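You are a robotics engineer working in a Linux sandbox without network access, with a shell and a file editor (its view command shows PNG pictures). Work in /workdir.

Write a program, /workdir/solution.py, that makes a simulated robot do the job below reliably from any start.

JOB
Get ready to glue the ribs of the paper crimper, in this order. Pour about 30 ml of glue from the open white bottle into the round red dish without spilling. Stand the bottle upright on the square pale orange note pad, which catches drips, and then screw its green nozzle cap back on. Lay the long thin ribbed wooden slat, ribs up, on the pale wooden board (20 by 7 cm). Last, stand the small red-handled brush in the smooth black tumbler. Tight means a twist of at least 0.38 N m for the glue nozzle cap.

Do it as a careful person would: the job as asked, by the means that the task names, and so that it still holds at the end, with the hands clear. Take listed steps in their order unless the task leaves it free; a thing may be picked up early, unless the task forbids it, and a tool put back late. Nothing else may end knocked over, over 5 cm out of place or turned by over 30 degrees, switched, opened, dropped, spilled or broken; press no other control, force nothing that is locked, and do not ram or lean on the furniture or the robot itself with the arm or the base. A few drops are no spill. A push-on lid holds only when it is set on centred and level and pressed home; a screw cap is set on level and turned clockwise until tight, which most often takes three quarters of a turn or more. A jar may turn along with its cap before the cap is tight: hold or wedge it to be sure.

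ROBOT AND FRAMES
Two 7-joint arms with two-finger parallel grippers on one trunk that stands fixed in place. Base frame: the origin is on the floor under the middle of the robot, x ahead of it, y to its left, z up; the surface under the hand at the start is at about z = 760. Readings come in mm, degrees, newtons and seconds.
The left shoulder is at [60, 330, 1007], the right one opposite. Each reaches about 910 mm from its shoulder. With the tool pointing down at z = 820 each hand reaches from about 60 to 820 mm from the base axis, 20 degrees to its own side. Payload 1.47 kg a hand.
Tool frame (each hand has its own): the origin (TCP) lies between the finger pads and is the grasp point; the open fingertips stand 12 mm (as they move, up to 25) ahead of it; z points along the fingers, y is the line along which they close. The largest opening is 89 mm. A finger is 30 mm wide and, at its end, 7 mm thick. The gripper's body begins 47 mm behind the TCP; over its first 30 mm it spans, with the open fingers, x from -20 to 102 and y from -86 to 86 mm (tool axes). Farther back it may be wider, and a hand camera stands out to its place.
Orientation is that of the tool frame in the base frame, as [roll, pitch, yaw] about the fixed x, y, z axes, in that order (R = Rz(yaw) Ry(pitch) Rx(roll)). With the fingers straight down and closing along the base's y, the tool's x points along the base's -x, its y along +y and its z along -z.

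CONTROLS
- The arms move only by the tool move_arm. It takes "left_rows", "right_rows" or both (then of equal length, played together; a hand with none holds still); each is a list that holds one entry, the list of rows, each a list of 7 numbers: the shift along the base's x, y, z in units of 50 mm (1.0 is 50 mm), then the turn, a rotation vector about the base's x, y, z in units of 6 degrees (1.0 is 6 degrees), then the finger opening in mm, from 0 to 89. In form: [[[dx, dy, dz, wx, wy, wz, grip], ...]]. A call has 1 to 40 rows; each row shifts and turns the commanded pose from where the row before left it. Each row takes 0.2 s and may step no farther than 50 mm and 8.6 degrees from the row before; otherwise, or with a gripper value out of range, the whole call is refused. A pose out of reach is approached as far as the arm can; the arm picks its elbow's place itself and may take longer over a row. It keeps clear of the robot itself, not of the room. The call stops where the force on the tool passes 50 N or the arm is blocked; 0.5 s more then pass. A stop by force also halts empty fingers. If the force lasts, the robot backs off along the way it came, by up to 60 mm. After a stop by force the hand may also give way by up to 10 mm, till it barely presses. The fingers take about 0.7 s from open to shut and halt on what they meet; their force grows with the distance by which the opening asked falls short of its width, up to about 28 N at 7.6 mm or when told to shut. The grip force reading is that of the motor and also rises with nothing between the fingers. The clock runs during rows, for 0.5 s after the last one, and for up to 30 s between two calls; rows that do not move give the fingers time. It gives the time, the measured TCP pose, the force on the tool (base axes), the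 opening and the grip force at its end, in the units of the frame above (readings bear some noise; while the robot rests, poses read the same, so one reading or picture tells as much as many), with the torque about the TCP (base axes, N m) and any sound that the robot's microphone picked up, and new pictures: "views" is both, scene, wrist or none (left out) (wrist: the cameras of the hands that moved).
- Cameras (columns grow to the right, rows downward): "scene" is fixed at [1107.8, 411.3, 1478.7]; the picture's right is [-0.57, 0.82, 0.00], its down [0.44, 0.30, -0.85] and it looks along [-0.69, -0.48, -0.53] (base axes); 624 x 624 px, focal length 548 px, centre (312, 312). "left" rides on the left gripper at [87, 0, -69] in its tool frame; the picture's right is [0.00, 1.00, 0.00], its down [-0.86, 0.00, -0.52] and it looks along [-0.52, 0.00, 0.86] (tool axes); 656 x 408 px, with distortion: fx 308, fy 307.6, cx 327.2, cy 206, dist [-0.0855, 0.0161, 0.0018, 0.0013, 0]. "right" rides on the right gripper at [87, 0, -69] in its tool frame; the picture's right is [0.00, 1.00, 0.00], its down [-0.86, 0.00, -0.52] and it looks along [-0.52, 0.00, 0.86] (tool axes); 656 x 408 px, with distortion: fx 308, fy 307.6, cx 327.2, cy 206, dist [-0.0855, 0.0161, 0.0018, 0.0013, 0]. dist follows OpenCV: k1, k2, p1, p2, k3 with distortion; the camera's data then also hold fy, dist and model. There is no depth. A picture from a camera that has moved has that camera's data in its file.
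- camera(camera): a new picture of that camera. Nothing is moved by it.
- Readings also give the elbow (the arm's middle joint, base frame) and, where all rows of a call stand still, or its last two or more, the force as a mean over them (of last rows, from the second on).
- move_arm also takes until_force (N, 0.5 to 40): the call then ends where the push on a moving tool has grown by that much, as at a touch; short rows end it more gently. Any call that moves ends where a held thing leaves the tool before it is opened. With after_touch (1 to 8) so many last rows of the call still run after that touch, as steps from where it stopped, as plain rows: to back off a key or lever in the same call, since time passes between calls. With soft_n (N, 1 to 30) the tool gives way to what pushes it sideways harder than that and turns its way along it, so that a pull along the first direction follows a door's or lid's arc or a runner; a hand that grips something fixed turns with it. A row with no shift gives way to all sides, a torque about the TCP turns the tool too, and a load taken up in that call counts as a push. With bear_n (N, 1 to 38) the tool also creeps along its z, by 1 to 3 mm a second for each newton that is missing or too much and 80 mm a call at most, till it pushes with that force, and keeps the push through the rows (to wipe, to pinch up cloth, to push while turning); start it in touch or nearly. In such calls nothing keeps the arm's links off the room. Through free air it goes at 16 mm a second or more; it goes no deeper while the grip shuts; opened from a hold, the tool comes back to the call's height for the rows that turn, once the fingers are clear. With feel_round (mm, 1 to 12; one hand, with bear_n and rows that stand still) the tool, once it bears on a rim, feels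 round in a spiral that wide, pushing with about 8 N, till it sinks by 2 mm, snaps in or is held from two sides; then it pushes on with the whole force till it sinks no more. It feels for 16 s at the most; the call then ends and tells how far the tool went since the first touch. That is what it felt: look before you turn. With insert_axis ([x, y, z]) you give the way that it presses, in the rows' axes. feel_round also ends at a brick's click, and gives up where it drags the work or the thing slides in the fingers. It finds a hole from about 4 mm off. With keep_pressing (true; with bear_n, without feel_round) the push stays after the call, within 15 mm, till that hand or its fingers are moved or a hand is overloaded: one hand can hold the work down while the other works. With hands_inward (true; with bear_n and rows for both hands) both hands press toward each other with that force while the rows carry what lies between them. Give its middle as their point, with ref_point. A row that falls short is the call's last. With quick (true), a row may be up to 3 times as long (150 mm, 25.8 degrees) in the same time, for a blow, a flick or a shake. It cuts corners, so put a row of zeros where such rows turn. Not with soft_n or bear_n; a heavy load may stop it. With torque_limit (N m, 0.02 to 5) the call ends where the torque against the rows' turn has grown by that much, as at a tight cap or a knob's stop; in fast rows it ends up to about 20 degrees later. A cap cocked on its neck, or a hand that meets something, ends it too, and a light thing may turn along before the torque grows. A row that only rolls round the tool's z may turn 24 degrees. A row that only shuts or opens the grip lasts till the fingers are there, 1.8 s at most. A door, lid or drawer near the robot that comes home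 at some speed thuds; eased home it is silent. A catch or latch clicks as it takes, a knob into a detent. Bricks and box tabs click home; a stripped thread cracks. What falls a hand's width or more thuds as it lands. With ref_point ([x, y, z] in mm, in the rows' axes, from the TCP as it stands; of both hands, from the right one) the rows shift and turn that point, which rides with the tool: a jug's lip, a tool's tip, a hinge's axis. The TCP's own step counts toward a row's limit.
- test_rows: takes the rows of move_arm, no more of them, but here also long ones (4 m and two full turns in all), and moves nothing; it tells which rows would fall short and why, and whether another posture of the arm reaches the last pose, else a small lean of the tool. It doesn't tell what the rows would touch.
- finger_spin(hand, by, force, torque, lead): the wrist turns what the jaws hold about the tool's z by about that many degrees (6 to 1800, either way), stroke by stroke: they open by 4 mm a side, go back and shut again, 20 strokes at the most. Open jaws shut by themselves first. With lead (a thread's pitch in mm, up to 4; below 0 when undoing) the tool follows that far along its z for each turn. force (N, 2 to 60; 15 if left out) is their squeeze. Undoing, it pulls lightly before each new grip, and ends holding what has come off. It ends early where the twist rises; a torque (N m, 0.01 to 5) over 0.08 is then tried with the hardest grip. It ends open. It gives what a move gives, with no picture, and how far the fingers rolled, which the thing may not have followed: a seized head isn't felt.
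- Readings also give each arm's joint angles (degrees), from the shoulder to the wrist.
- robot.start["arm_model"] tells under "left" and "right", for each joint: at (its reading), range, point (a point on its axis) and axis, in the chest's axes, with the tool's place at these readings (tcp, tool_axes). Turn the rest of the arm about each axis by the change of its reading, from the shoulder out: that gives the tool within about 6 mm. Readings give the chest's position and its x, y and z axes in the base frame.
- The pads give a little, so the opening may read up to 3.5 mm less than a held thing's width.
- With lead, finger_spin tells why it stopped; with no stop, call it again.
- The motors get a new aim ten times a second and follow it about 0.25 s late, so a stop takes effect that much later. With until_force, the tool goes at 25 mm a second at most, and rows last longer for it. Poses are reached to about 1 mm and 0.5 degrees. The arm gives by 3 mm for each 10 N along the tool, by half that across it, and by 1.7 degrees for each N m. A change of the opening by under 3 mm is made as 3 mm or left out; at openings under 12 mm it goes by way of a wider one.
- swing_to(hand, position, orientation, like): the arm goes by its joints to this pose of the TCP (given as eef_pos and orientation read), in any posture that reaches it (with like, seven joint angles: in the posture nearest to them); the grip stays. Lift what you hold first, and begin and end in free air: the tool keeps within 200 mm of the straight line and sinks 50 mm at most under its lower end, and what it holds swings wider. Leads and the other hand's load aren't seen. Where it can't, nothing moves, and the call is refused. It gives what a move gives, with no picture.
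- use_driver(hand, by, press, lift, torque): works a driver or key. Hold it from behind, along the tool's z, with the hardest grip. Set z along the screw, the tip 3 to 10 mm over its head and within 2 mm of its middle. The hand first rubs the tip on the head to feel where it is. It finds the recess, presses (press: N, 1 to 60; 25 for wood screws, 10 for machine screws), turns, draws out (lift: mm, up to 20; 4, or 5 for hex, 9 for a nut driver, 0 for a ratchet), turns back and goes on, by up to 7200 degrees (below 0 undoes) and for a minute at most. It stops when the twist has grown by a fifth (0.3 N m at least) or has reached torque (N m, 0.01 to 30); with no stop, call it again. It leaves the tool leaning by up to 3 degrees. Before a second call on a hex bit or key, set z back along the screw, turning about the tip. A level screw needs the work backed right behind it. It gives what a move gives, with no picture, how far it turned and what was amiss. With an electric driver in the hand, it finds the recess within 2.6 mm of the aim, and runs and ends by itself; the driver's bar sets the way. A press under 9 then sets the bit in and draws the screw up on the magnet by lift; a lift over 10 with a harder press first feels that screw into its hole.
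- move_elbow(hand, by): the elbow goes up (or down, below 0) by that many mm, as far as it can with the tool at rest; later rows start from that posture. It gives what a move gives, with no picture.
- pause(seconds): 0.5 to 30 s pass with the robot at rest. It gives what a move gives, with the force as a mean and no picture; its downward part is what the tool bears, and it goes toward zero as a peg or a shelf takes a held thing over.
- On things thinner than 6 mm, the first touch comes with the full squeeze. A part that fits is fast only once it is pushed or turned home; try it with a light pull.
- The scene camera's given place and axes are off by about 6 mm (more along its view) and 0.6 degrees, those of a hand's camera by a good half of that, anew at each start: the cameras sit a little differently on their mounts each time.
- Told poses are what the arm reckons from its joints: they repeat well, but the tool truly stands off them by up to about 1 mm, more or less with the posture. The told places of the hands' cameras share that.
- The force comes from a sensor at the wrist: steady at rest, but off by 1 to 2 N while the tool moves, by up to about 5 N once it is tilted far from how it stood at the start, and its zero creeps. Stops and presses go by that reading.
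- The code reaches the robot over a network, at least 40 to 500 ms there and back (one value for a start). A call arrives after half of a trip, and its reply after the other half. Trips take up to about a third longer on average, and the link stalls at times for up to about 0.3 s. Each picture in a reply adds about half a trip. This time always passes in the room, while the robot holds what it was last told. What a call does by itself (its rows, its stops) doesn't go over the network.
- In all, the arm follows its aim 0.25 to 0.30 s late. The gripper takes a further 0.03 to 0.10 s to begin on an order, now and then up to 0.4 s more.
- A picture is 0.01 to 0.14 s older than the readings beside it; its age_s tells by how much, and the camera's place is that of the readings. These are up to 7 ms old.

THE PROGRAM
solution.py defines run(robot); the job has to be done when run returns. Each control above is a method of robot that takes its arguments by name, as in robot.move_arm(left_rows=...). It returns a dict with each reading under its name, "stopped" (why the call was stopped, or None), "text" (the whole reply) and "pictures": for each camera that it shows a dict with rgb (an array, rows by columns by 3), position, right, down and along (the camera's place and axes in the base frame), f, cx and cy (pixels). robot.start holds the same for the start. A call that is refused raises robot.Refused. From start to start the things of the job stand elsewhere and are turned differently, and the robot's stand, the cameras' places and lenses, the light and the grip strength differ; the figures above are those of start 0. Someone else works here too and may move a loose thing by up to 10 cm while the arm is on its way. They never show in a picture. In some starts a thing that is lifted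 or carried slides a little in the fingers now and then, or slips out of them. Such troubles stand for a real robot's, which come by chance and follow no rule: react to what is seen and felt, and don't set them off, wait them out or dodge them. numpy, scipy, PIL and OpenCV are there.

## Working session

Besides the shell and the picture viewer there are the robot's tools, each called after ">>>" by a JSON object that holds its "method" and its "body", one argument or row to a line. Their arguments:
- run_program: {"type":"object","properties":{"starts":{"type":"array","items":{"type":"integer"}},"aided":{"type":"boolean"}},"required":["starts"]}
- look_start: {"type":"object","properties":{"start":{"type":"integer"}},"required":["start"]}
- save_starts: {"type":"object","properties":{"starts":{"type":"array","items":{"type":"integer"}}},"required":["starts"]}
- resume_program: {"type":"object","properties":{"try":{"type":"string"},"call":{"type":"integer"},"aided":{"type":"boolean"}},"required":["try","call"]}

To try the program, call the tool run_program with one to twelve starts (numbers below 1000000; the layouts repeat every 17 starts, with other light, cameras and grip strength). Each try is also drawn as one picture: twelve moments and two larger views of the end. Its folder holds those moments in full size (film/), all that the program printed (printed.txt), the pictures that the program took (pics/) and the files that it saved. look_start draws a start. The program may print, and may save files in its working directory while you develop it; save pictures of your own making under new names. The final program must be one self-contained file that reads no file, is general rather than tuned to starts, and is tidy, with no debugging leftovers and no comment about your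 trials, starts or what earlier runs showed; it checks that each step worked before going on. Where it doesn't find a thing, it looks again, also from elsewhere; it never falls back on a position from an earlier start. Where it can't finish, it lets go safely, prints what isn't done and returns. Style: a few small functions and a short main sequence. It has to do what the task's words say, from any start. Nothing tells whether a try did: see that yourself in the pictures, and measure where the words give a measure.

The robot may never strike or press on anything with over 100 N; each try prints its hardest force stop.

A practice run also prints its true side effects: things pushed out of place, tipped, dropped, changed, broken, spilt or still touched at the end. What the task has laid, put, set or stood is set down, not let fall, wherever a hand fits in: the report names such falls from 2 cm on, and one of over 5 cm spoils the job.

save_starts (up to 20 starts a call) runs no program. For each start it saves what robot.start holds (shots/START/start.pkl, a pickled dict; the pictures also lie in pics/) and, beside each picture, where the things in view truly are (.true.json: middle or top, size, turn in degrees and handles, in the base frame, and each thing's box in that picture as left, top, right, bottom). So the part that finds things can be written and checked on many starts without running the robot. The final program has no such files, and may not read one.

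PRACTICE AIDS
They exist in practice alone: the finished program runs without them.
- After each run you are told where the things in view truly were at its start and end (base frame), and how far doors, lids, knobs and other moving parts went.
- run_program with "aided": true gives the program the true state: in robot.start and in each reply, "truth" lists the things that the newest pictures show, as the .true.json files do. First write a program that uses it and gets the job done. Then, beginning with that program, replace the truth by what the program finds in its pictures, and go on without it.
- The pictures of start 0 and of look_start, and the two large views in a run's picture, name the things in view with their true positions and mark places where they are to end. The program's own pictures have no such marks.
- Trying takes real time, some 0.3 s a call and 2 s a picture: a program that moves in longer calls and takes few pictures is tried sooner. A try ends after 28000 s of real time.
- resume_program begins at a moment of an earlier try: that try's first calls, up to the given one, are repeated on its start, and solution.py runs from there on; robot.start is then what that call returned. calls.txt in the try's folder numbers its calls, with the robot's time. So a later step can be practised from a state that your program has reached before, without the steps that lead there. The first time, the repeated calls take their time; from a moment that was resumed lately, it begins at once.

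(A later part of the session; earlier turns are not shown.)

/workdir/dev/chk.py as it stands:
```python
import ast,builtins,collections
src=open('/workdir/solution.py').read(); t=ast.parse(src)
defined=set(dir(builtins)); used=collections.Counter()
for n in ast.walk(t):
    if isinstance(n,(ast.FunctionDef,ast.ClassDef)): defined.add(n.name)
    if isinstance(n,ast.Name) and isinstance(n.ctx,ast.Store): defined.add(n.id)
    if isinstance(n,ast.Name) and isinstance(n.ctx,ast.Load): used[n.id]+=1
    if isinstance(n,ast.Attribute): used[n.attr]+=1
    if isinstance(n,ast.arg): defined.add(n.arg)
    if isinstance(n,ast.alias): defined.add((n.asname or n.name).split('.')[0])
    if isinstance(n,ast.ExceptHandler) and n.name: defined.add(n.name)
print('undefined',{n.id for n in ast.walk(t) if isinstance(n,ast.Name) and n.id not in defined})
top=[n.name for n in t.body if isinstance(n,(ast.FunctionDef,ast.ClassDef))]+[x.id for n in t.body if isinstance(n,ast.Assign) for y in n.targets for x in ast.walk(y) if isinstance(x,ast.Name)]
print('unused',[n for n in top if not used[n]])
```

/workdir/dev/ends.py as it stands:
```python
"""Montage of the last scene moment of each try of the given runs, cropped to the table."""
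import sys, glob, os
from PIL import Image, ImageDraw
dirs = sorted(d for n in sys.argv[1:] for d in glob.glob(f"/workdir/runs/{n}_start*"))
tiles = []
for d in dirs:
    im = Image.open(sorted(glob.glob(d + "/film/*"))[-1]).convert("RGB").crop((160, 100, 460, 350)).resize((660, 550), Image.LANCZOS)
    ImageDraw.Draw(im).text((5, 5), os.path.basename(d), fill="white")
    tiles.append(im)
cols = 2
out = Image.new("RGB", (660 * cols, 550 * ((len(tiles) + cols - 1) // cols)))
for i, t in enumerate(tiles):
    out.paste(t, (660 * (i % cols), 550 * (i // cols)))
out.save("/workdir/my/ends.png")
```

View /workdir/my/m.png

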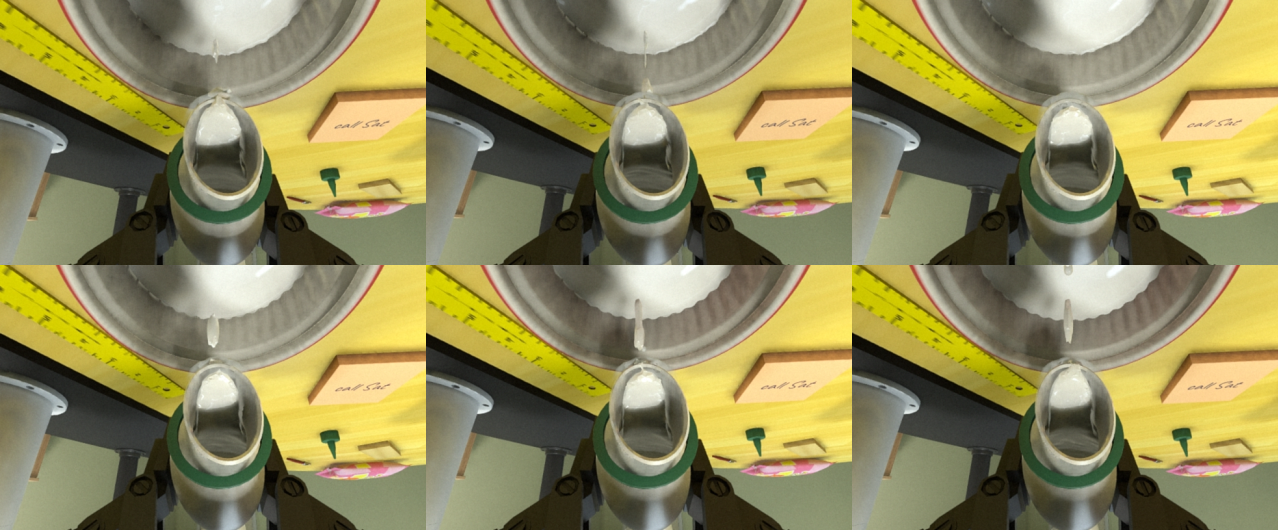

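View /workdir/my/ends.png

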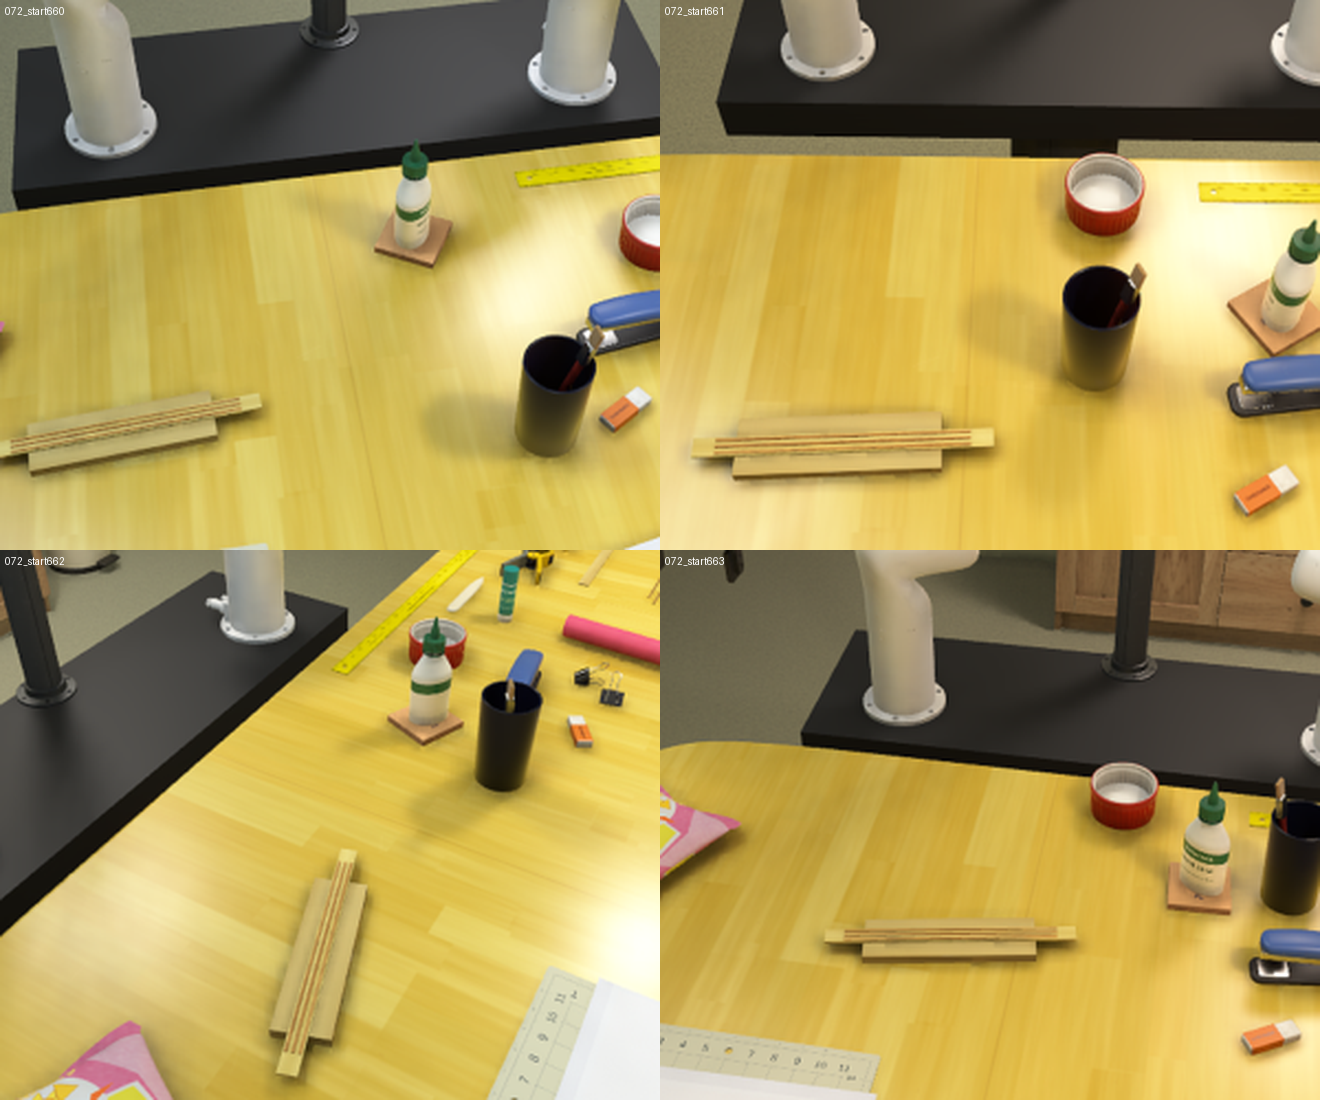

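>>> {"method": "run_program", "body": {
  "starts": [664,665,666,667]
}}

```text
start 664: the program ran to its end; ended at 635 s after 335 calls; force stops 0; side effects: none; picture: runs/073_start664/film.png
truly, at the start (base frame, mm): white glue bottle middle [512.0, 51.0, 823.0], turned -71.0 degrees; glue dish middle [390.0, 359.0, 783.0], turned -168.0 degrees; sticky notes middle [358.0, 28.0, 765.0], turned 13.0 degrees; three-rib crimper slat middle [626.0, -251.0, 762.0], turned -100.0 degrees; scrap board middle [460.0, -284.0, 766.0], turned 17.0 degrees; glue brush middle [282.0, -240.0, 765.0], turned 78.0 degrees; black tumbler middle [716.0, 84.0, 823.0], turned 50.0 degrees; glue nozzle cap middle [410.0, -50.0, 783.0], turned 90.0 degrees; stapler arm middle [535.0, 272.0, 801.0], turned to -0.0 degrees (shut 0.0, open 9.0); stapler middle [535.0, 270.0, 776.0], turned 98.0 degrees; glue stick cap middle [430.0, 480.0, 842.0], turned 90.0 degrees
truly, at the end (base frame, mm): white glue bottle middle [358.0, 25.0, 833.0], turned -103.0 degrees; glue dish middle [390.0, 359.0, 783.0], turned -168.0 degrees; sticky notes middle [358.0, 29.0, 765.0], turned 13.0 degrees; three-rib crimper slat middle [459.0, -283.0, 774.0], turned 17.0 degrees; scrap board middle [460.0, -284.0, 766.0], turned 17.0 degrees; glue brush middle [703.0, 70.0, 848.0], turned -149.0 degrees; black tumbler middle [716.0, 84.0, 823.0], turned 50.0 degrees; glue stick cap middle [430.0, 480.0, 842.0], turned 90.0 degrees; glue stick middle [430.0, 480.0, 804.0], turned 90.0 degrees; bone folder middle [340.0, 530.0, 763.0], turned 90.0 degrees; finished prop bag middle [500.0, -600.0, 783.0]; yardstick middle [270.0, 650.0, 761.0], turned 90.0 degrees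; spring clamp arm middle [382.0, 699.0, 773.0], turned to -0.0 degrees (shut 0.0, open 36.0); spring clamp middle [413.0, 695.0, 773.0], turned 90.0 degrees; stapler arm middle [535.0, 272.0, 801.0], turned to -0.0 degrees (shut 0.0, open 9.0); stapler middle [535.0, 270.0, 776.0], turned 98.0 degrees
truly, parts that move: stapler arm turns from 0 (shut) to 9 (open) degrees: -0 at the start, -0 to -0 on the way, -0 at the end; binder clip handle turns from 0 (shut) to 42 (open) degrees: -0 at the start, -0 to -0 on the way, -0 at the end; binder clip handle turns from 0 (shut) to 42 (open) degrees: -0 at the start, -0 to -0 on the way, -0 at the end; spring clamp arm turns from 0 (shut) to 36 (open) degrees: -0 at the start, -0 to -0 on the way, -0 at the end; binder clip handle turns from 0 (shut) to 42 (open) degrees: -0 at the start, -0 to -0 on the way, -0 at the end
Done, with about 31 ml of glue in the dish.

start 665: the program ran to its end; ended at 546 s after 339 calls; force stops 0; side effects: none; picture: runs/073_start665/film.png
truly, at the start (base frame, mm): white glue bottle middle [696.0, 71.0, 823.0], turned 165.0 degrees; glue dish middle [310.0, 55.0, 783.0], turned -45.0 degrees; sticky notes middle [356.0, -150.0, 765.0], turned -145.0 degrees; three-rib crimper slat middle [642.0, -54.0, 762.0], turned 169.0 degrees; scrap board middle [602.0, -236.0, 766.0], turned 78.0 degrees; glue brush middle [409.0, -345.0, 765.0], turned 140.0 degrees; black tumbler middle [510.0, 76.0, 823.0], turned 175.0 degrees; glue nozzle cap middle [460.0, -50.0, 783.0], turned 90.0 degrees; stapler arm middle [585.0, 272.0, 801.0], turned to -0.0 degrees (shut 0.0, open 9.0); stapler middle [585.0, 270.0, 776.0], turned 98.0 degrees; glue stick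 cap middle [480.0, 480.0, 842.0], turned 90.0 degrees
truly, at the end (base frame, mm): white glue bottle middle [354.0, -152.0, 833.0], turned 139.0 degrees; glue dish middle [310.0, 55.0, 783.0], turned -45.0 degrees; sticky notes middle [356.0, -150.0, 765.0], turned -145.0 degrees; three-rib crimper slat middle [599.0, -240.0, 774.0], turned 78.0 degrees; scrap board middle [602.0, -236.0, 766.0], turned 78.0 degrees; glue brush middle [512.0, 59.0, 847.0], turned -84.0 degrees; black tumbler middle [510.0, 76.0, 823.0], turned 175.0 degrees; glue stick cap middle [480.0, 480.0, 842.0], turned 90.0 degrees; glue stick middle [480.0, 480.0, 804.0], turned 90.0 degrees; bone folder middle [390.0, 530.0, 763.0], turned 90.0 degrees; yardstick middle [320.0, 650.0, 761.0], turned 90.0 degrees; spring clamp arm middle [432.0, 699.0, 773.0], turned to -0.0 degrees (shut 0.0, open 36.0); finished prop bag middle [550.0, -600.0, 783.0]; glue nozzle cap middle [354.0, -152.0, 907.0], turned -172.0 degrees; spring clamp middle [463.0, 695.0, 773.0], turned 90.0 degrees
truly, parts that move: stapler arm turns from 0 (shut) to 9 (open) degrees: -0 at the start, -0 to -0 on the way, -0 at the end; binder clip handle turns from 0 (shut) to 42 (open) degrees: -0 at the start, -0 to -0 on the way, -0 at the end; binder clip handle turns from 0 (shut) to 42 (open) degrees: -0 at the start, -0 to -0 on the way, -0 at the end; binder clip handle turns from 0 (shut) to 42 (open) degrees: -0 at the start, -0 to -0 on the way, -0 at the end; spring clamp arm turns from 0 (shut) to 36 (open) degrees: -0 at the start, -0 to -0 on the way, -0 at the end
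Done, with about 31 ml of glue in the dish.

start 666: the program ran to its end; ended at 883 s after 507 calls; force stops 0; side effects: none; picture: runs/073_start666/film.png
truly, at the start (base frame, mm): white glue bottle middle [763.0, 146.0, 823.0], turned -82.0 degrees; glue dish middle [456.0, 304.0, 783.0], turned -159.0 degrees; sticky notes middle [455.0, 165.0, 765.0], turned -6.0 degrees; three-rib crimper slat middle [731.0, -294.0, 762.0], turned -100.0 degrees; scrap board middle [610.0, -298.0, 766.0], turned 89.0 degrees; glue brush middle [519.0, -258.0, 765.0], turned 106.0 degrees; black tumbler middle [586.0, -121.0, 823.0], turned 169.0 degrees; glue nozzle cap middle [460.0, -100.0, 783.0], turned 90.0 degrees; glue stick cap middle [480.0, 430.0, 842.0], turned 90.0 degrees; spring clamp arm middle [432.0, 649.0, 773.0], turned to -0.0 degrees (shut 0.0, open 36.0); yardstick middle [320.0, 600.0, 761.0], turned 90.0 degrees; spring clamp middle [463.0, 645.0, 773.0], turned 90.0 degrees; glue stick middle [480.0, 430.0, 804.0], turned 90.0 degrees; bone folder middle [390.0, 480.0, 763.0], turned 90.0 degrees; spring clamp arm middle [432.0, 819.0, 773.0], turned to -0.0 degrees (shut 0.0, open 36.0); spring clamp middle [463.0, 815.0, 773.0], turned 90.0 degrees
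truly, at the end (base frame, mm): white glue bottle middle [455.0, 159.0, 833.0], turned -123.0 degrees; glue dish middle [456.0, 304.0, 783.0], turned -159.0 degrees; sticky notes middle [455.0, 165.0, 765.0], turned -6.0 degrees; three-rib crimper slat middle [610.0, -319.0, 774.0], turned 90.0 degrees; scrap board middle [611.0, -298.0, 766.0], turned 89.0 degrees; glue brush middle [581.0, -103.0, 847.0], turned 101.0 degrees; black tumbler middle [586.0, -121.0, 823.0], turned 169.0 degrees; glue stick cap middle [480.0, 430.0, 842.0], turned 90.0 degrees; glue stick middle [480.0, 430.0, 804.0], turned 90.0 degrees; bone folder middle [390.0, 480.0, 763.0], turned 90.0 degrees; yardstick middle [320.0, 600.0, 761.0], turned 90.0 degrees; spring clamp arm middle [432.0, 649.0, 773.0], turned to -0.0 degrees (shut 0.0, open 36.0); spring clamp middle [463.0, 645.0, 773.0], turned 90.0 degrees; finished prop bag middle [550.0, -650.0, 783.0]; glue nozzle cap middle [455.0, 159.0, 907.0], turned -92.0 degrees
truly, parts that move: spring clamp arm turns from 0 (shut) to 36 (open) degrees: -0 at the start, -0 to -0 on the way, -0 at the end; spring clamp arm turns from 0 (shut) to 36 (open) degrees: -0 at the start, -0 to -0 on the way, -0 at the end; stapler arm turns from 0 (shut) to 9 (open) degrees: -0 at the start, -0 to -0 on the way, -0 at the end; binder clip handle turns from 0 (shut) to 42 (open) degrees: -0 at the start, -0 to -0 on the way, -0 at the end; binder clip handle turns from 0 (shut) to 42 (open) degrees: -0 at the start, -0 to -0 on the way, -0 at the end; spring clamp arm turns from 0 (shut) to 36 (open) degrees: -0 at the start, -0 to -0 on the way, -0 at the end; binder clip handle turns from 0 (shut) to 42 (open) degrees: -0 at the start,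 -0 to -0 on the way, -0 at the end; left glasses arm turns from 0 (shut) to 72 (open) degrees: 0 at the start, 0 to 0 on the way, 0 at the end
Beginning again: the cap slipped.
Beginning again: the fingers did not close on the slat.
Done, with about 31 ml of glue in the dish.

start 667: the program ran to its end; ended at 518 s after 324 calls; force stops 0; side effects: none; picture: runs/073_start667/film.png
truly, at the start (base frame, mm): white glue bottle middle [524.0, 4.0, 823.0], turned -23.0 degrees; glue dish middle [346.0, 260.0, 783.0], turned -112.0 degrees; sticky notes middle [348.0, 133.0, 765.0], turned -125.0 degrees; three-rib crimper slat middle [641.0, -245.0, 762.0], turned -90.0 degrees; scrap board middle [508.0, -302.0, 766.0], turned 61.0 degrees; glue brush middle [323.0, -260.0, 765.0], turned 93.0 degrees; black tumbler middle [731.0, 127.0, 823.0], turned -14.0 degrees; glue nozzle cap middle [410.0, -50.0, 783.0], turned 90.0 degrees; stapler arm middle [535.0, 272.0, 801.0], turned to -0.0 degrees (shut 0.0, open 9.0)
truly, at the end (base frame, mm): white glue bottle middle [349.0, 137.0, 833.0], turned 63.0 degrees; glue dish middle [346.0, 260.0, 783.0], turned -112.0 degrees; sticky notes middle [349.0, 133.0, 765.0], turned -125.0 degrees; three-rib crimper slat middle [508.0, -299.0, 774.0], turned -119.0 degrees; scrap board middle [508.0, -302.0, 766.0], turned 61.0 degrees; glue brush middle [715.0, 118.0, 847.0], turned -142.0 degrees; black tumbler middle [731.0, 127.0, 823.0], turned -14.0 degrees; glue stick cap middle [430.0, 480.0, 842.0], turned 90.0 degrees; glue stick middle [430.0, 480.0, 804.0], turned 90.0 degrees; bone folder middle [340.0, 530.0, 763.0], turned 90.0 degrees; finished prop bag middle [500.0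, -600.0, 783.0]; yardstick middle [270.0, 650.0, 761.0], turned 90.0 degrees; spring clamp arm middle [382.0, 699.0, 773.0], turned to -0.0 degrees (shut 0.0, open 36.0); spring clamp middle [413.0, 695.0, 773.0], turned 90.0 degrees; glue nozzle cap middle [349.0, 137.0, 907.0], turned -173.0 degrees; stapler arm middle [535.0, 272.0, 801.0], turned to -0.0 degrees (shut 0.0, open 9.0)
truly, parts that move: stapler arm turns from 0 (shut) to 9 (open) degrees: -0 at the start, -0 to -0 on the way, -0 at the end; binder clip handle turns from 0 (shut) to 42 (open) degrees: -0 at the start, -0 to -0 on the way, -0 at the end; binder clip handle turns from 0 (shut) to 42 (open) degrees: -0 at the start, -0 to -0 on the way, -0 at the end; left glasses arm turns from 0 (shut) to 72 (open) degrees: 0 at the start, 0 to 0 on the way, 0 at the end; spring clamp arm turns from 0 (shut) to 36 (open) degrees: -0 at the start, -0 to -0 on the way, -0 at the end; binder clip handle turns from 0 (shut) to 42 (open) degrees: -0 at the start, -0 to -0 on the way, -0 at the end
Done, with about 31 ml of glue in the dish.
```

```bash
cd /workdir && python dev/ends.py 071 && cp my/ends.png my/ends_071.png && python dev/ends.py 073 && cp my/ends.png my/ends_073.png && cmp solution.py solution_v061.py && cmp solution.py runs/073_start667/solution.py && echo final-ok && python dev/chk.py && grep -c "" solution.py && grep -n -E "^(import|from) " solution.py
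```

```text
final-ok
undefined set()
unused ['run']
1441
5:from collections import namedtuple
6:from contextlib import suppress
7:from copy import copy
9:import cv2
10:import numpy as np
11:from scipy import ndimage
12:from scipy.spatial.transform import Rotation
```

View /workdir/my/ends_071.png

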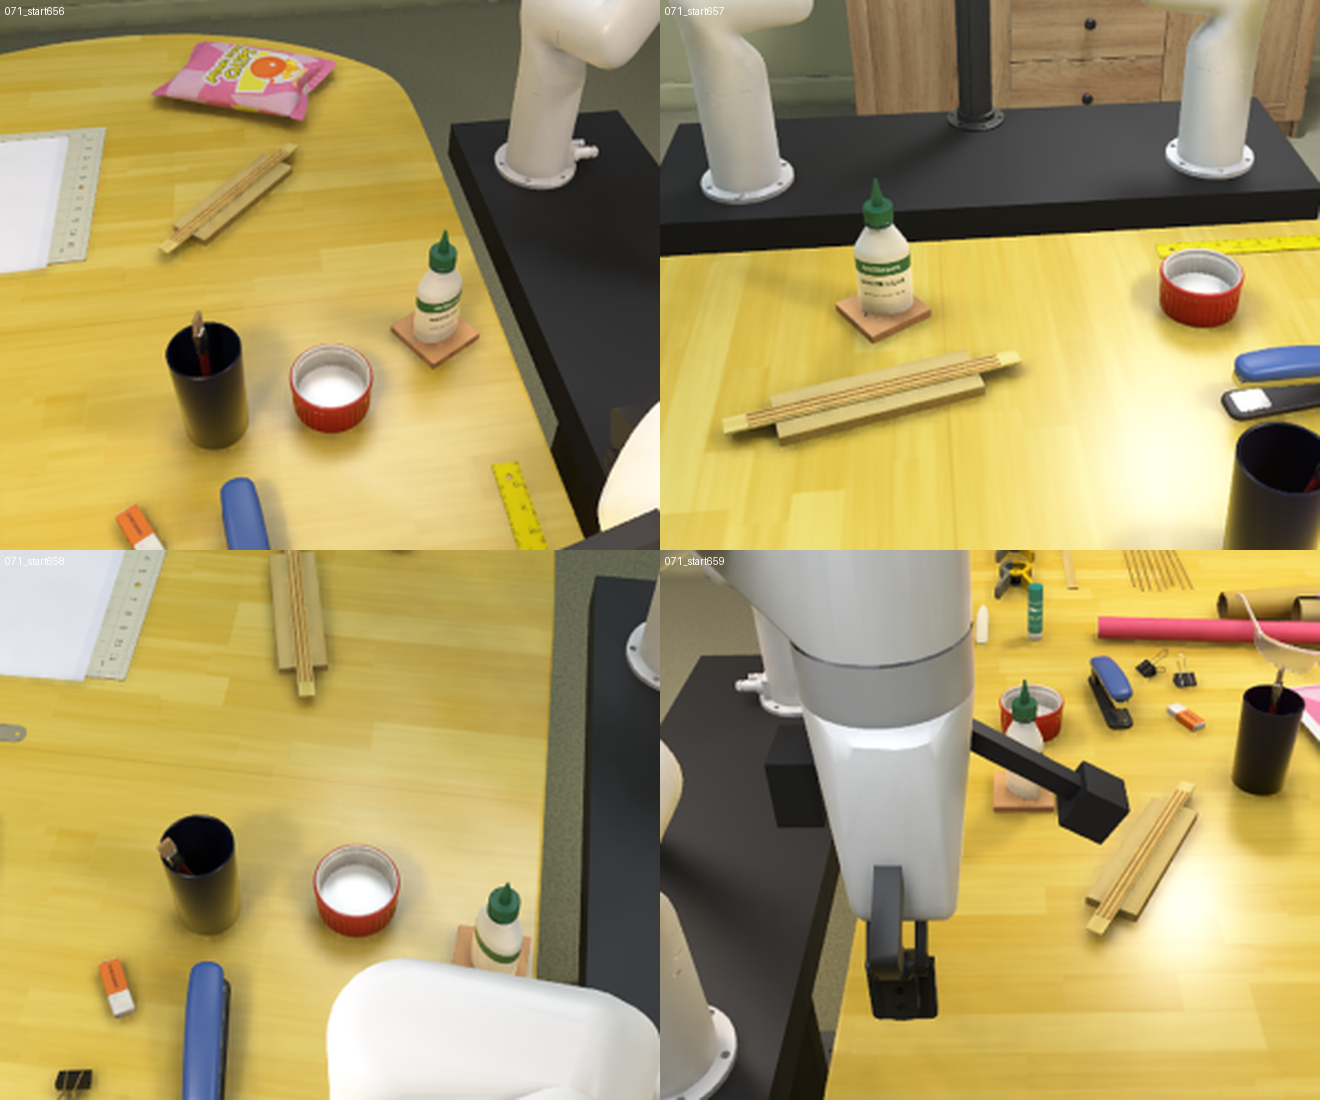

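View /workdir/my/ends_073.png

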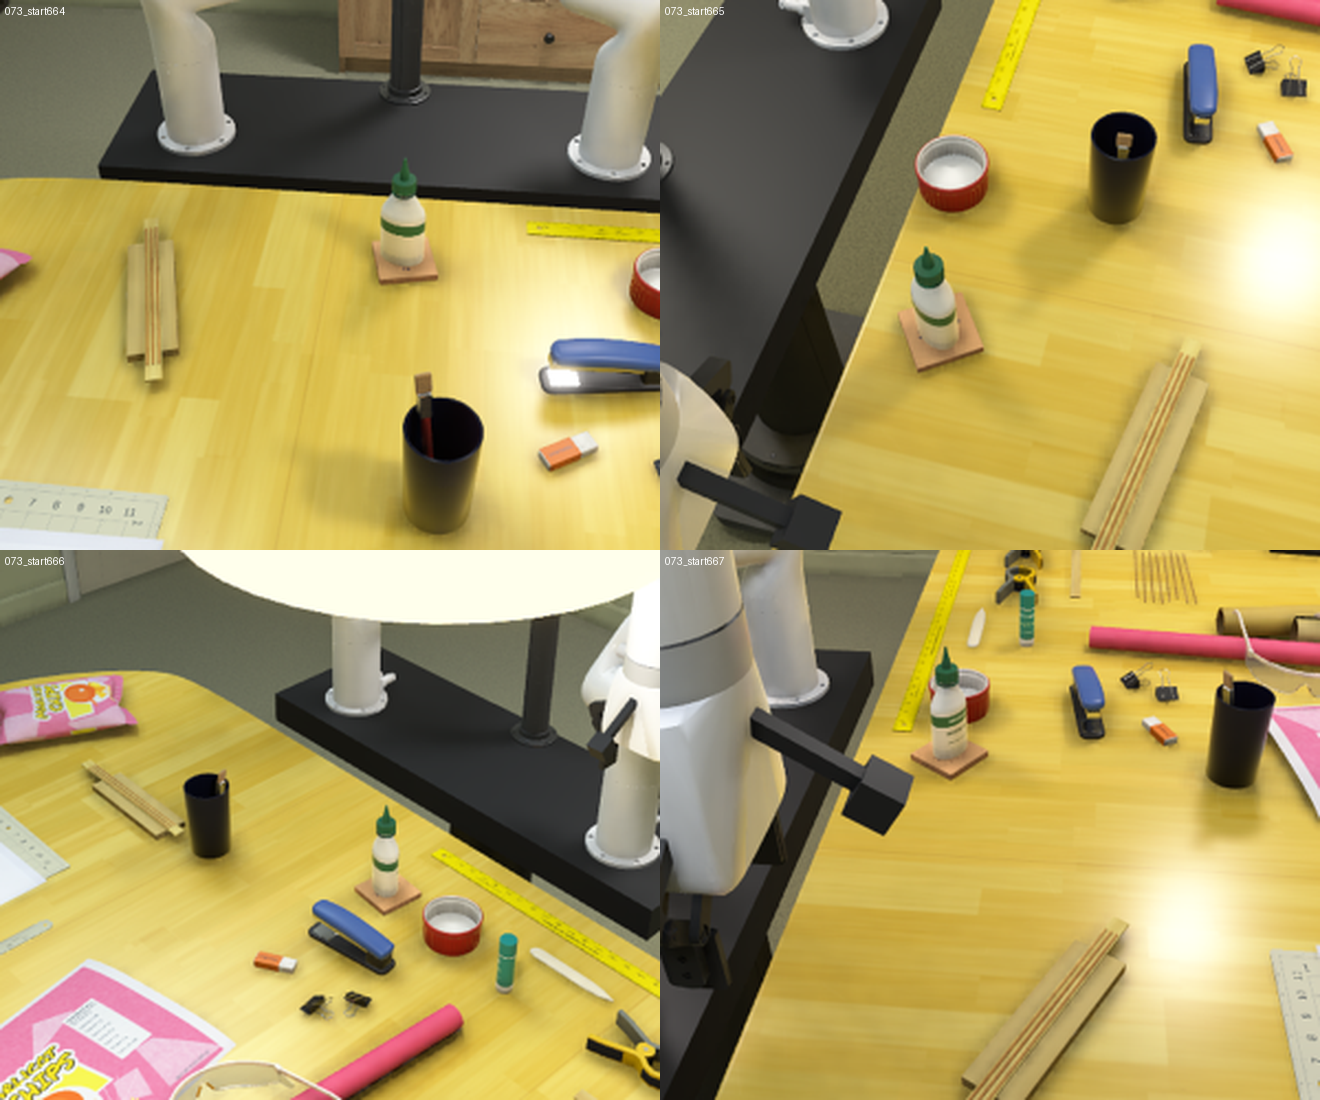

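View /workdir/runs/073_start666/film.png

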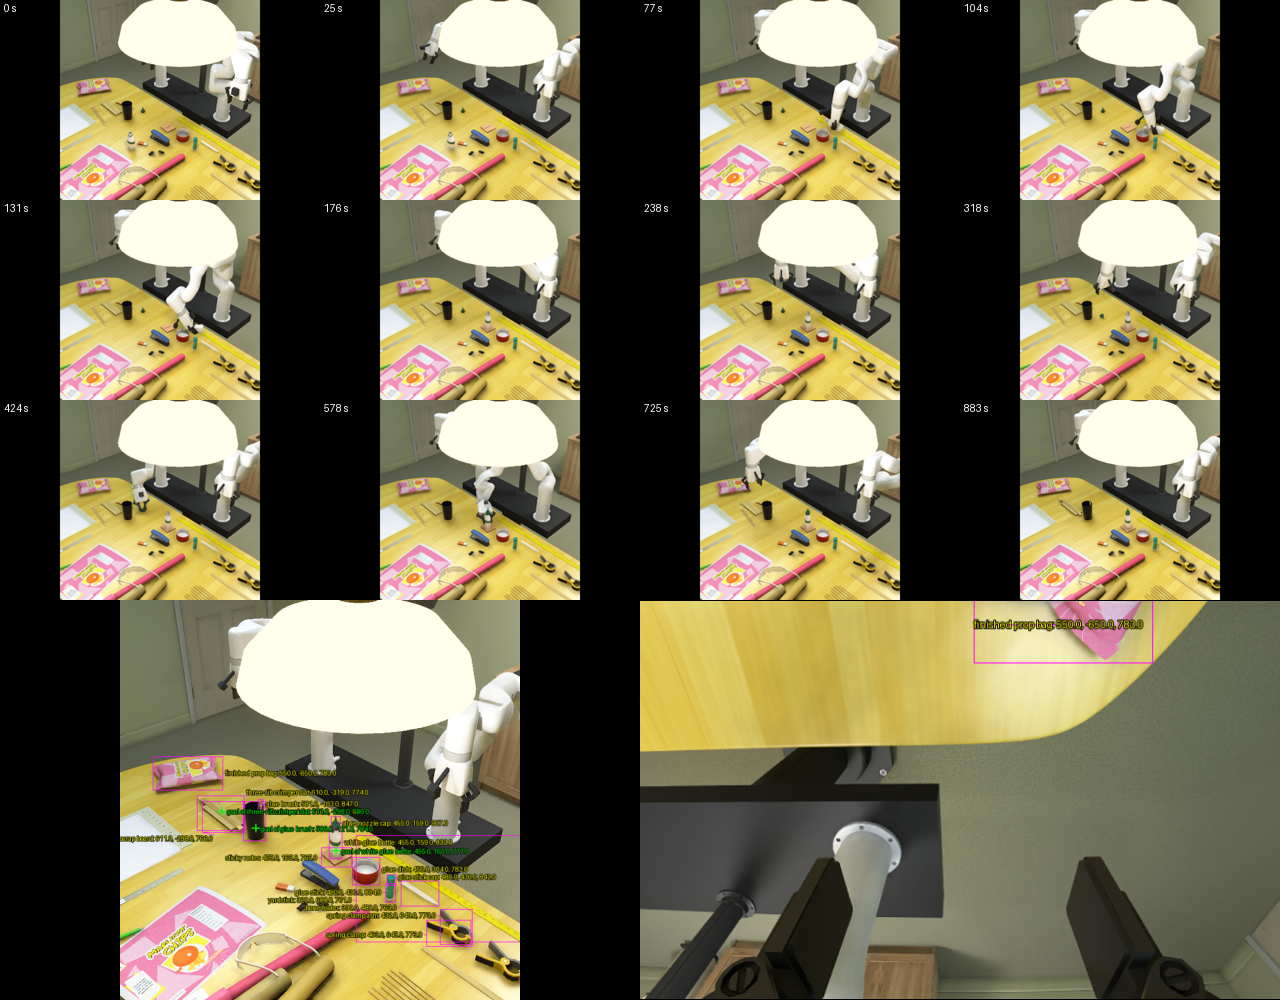

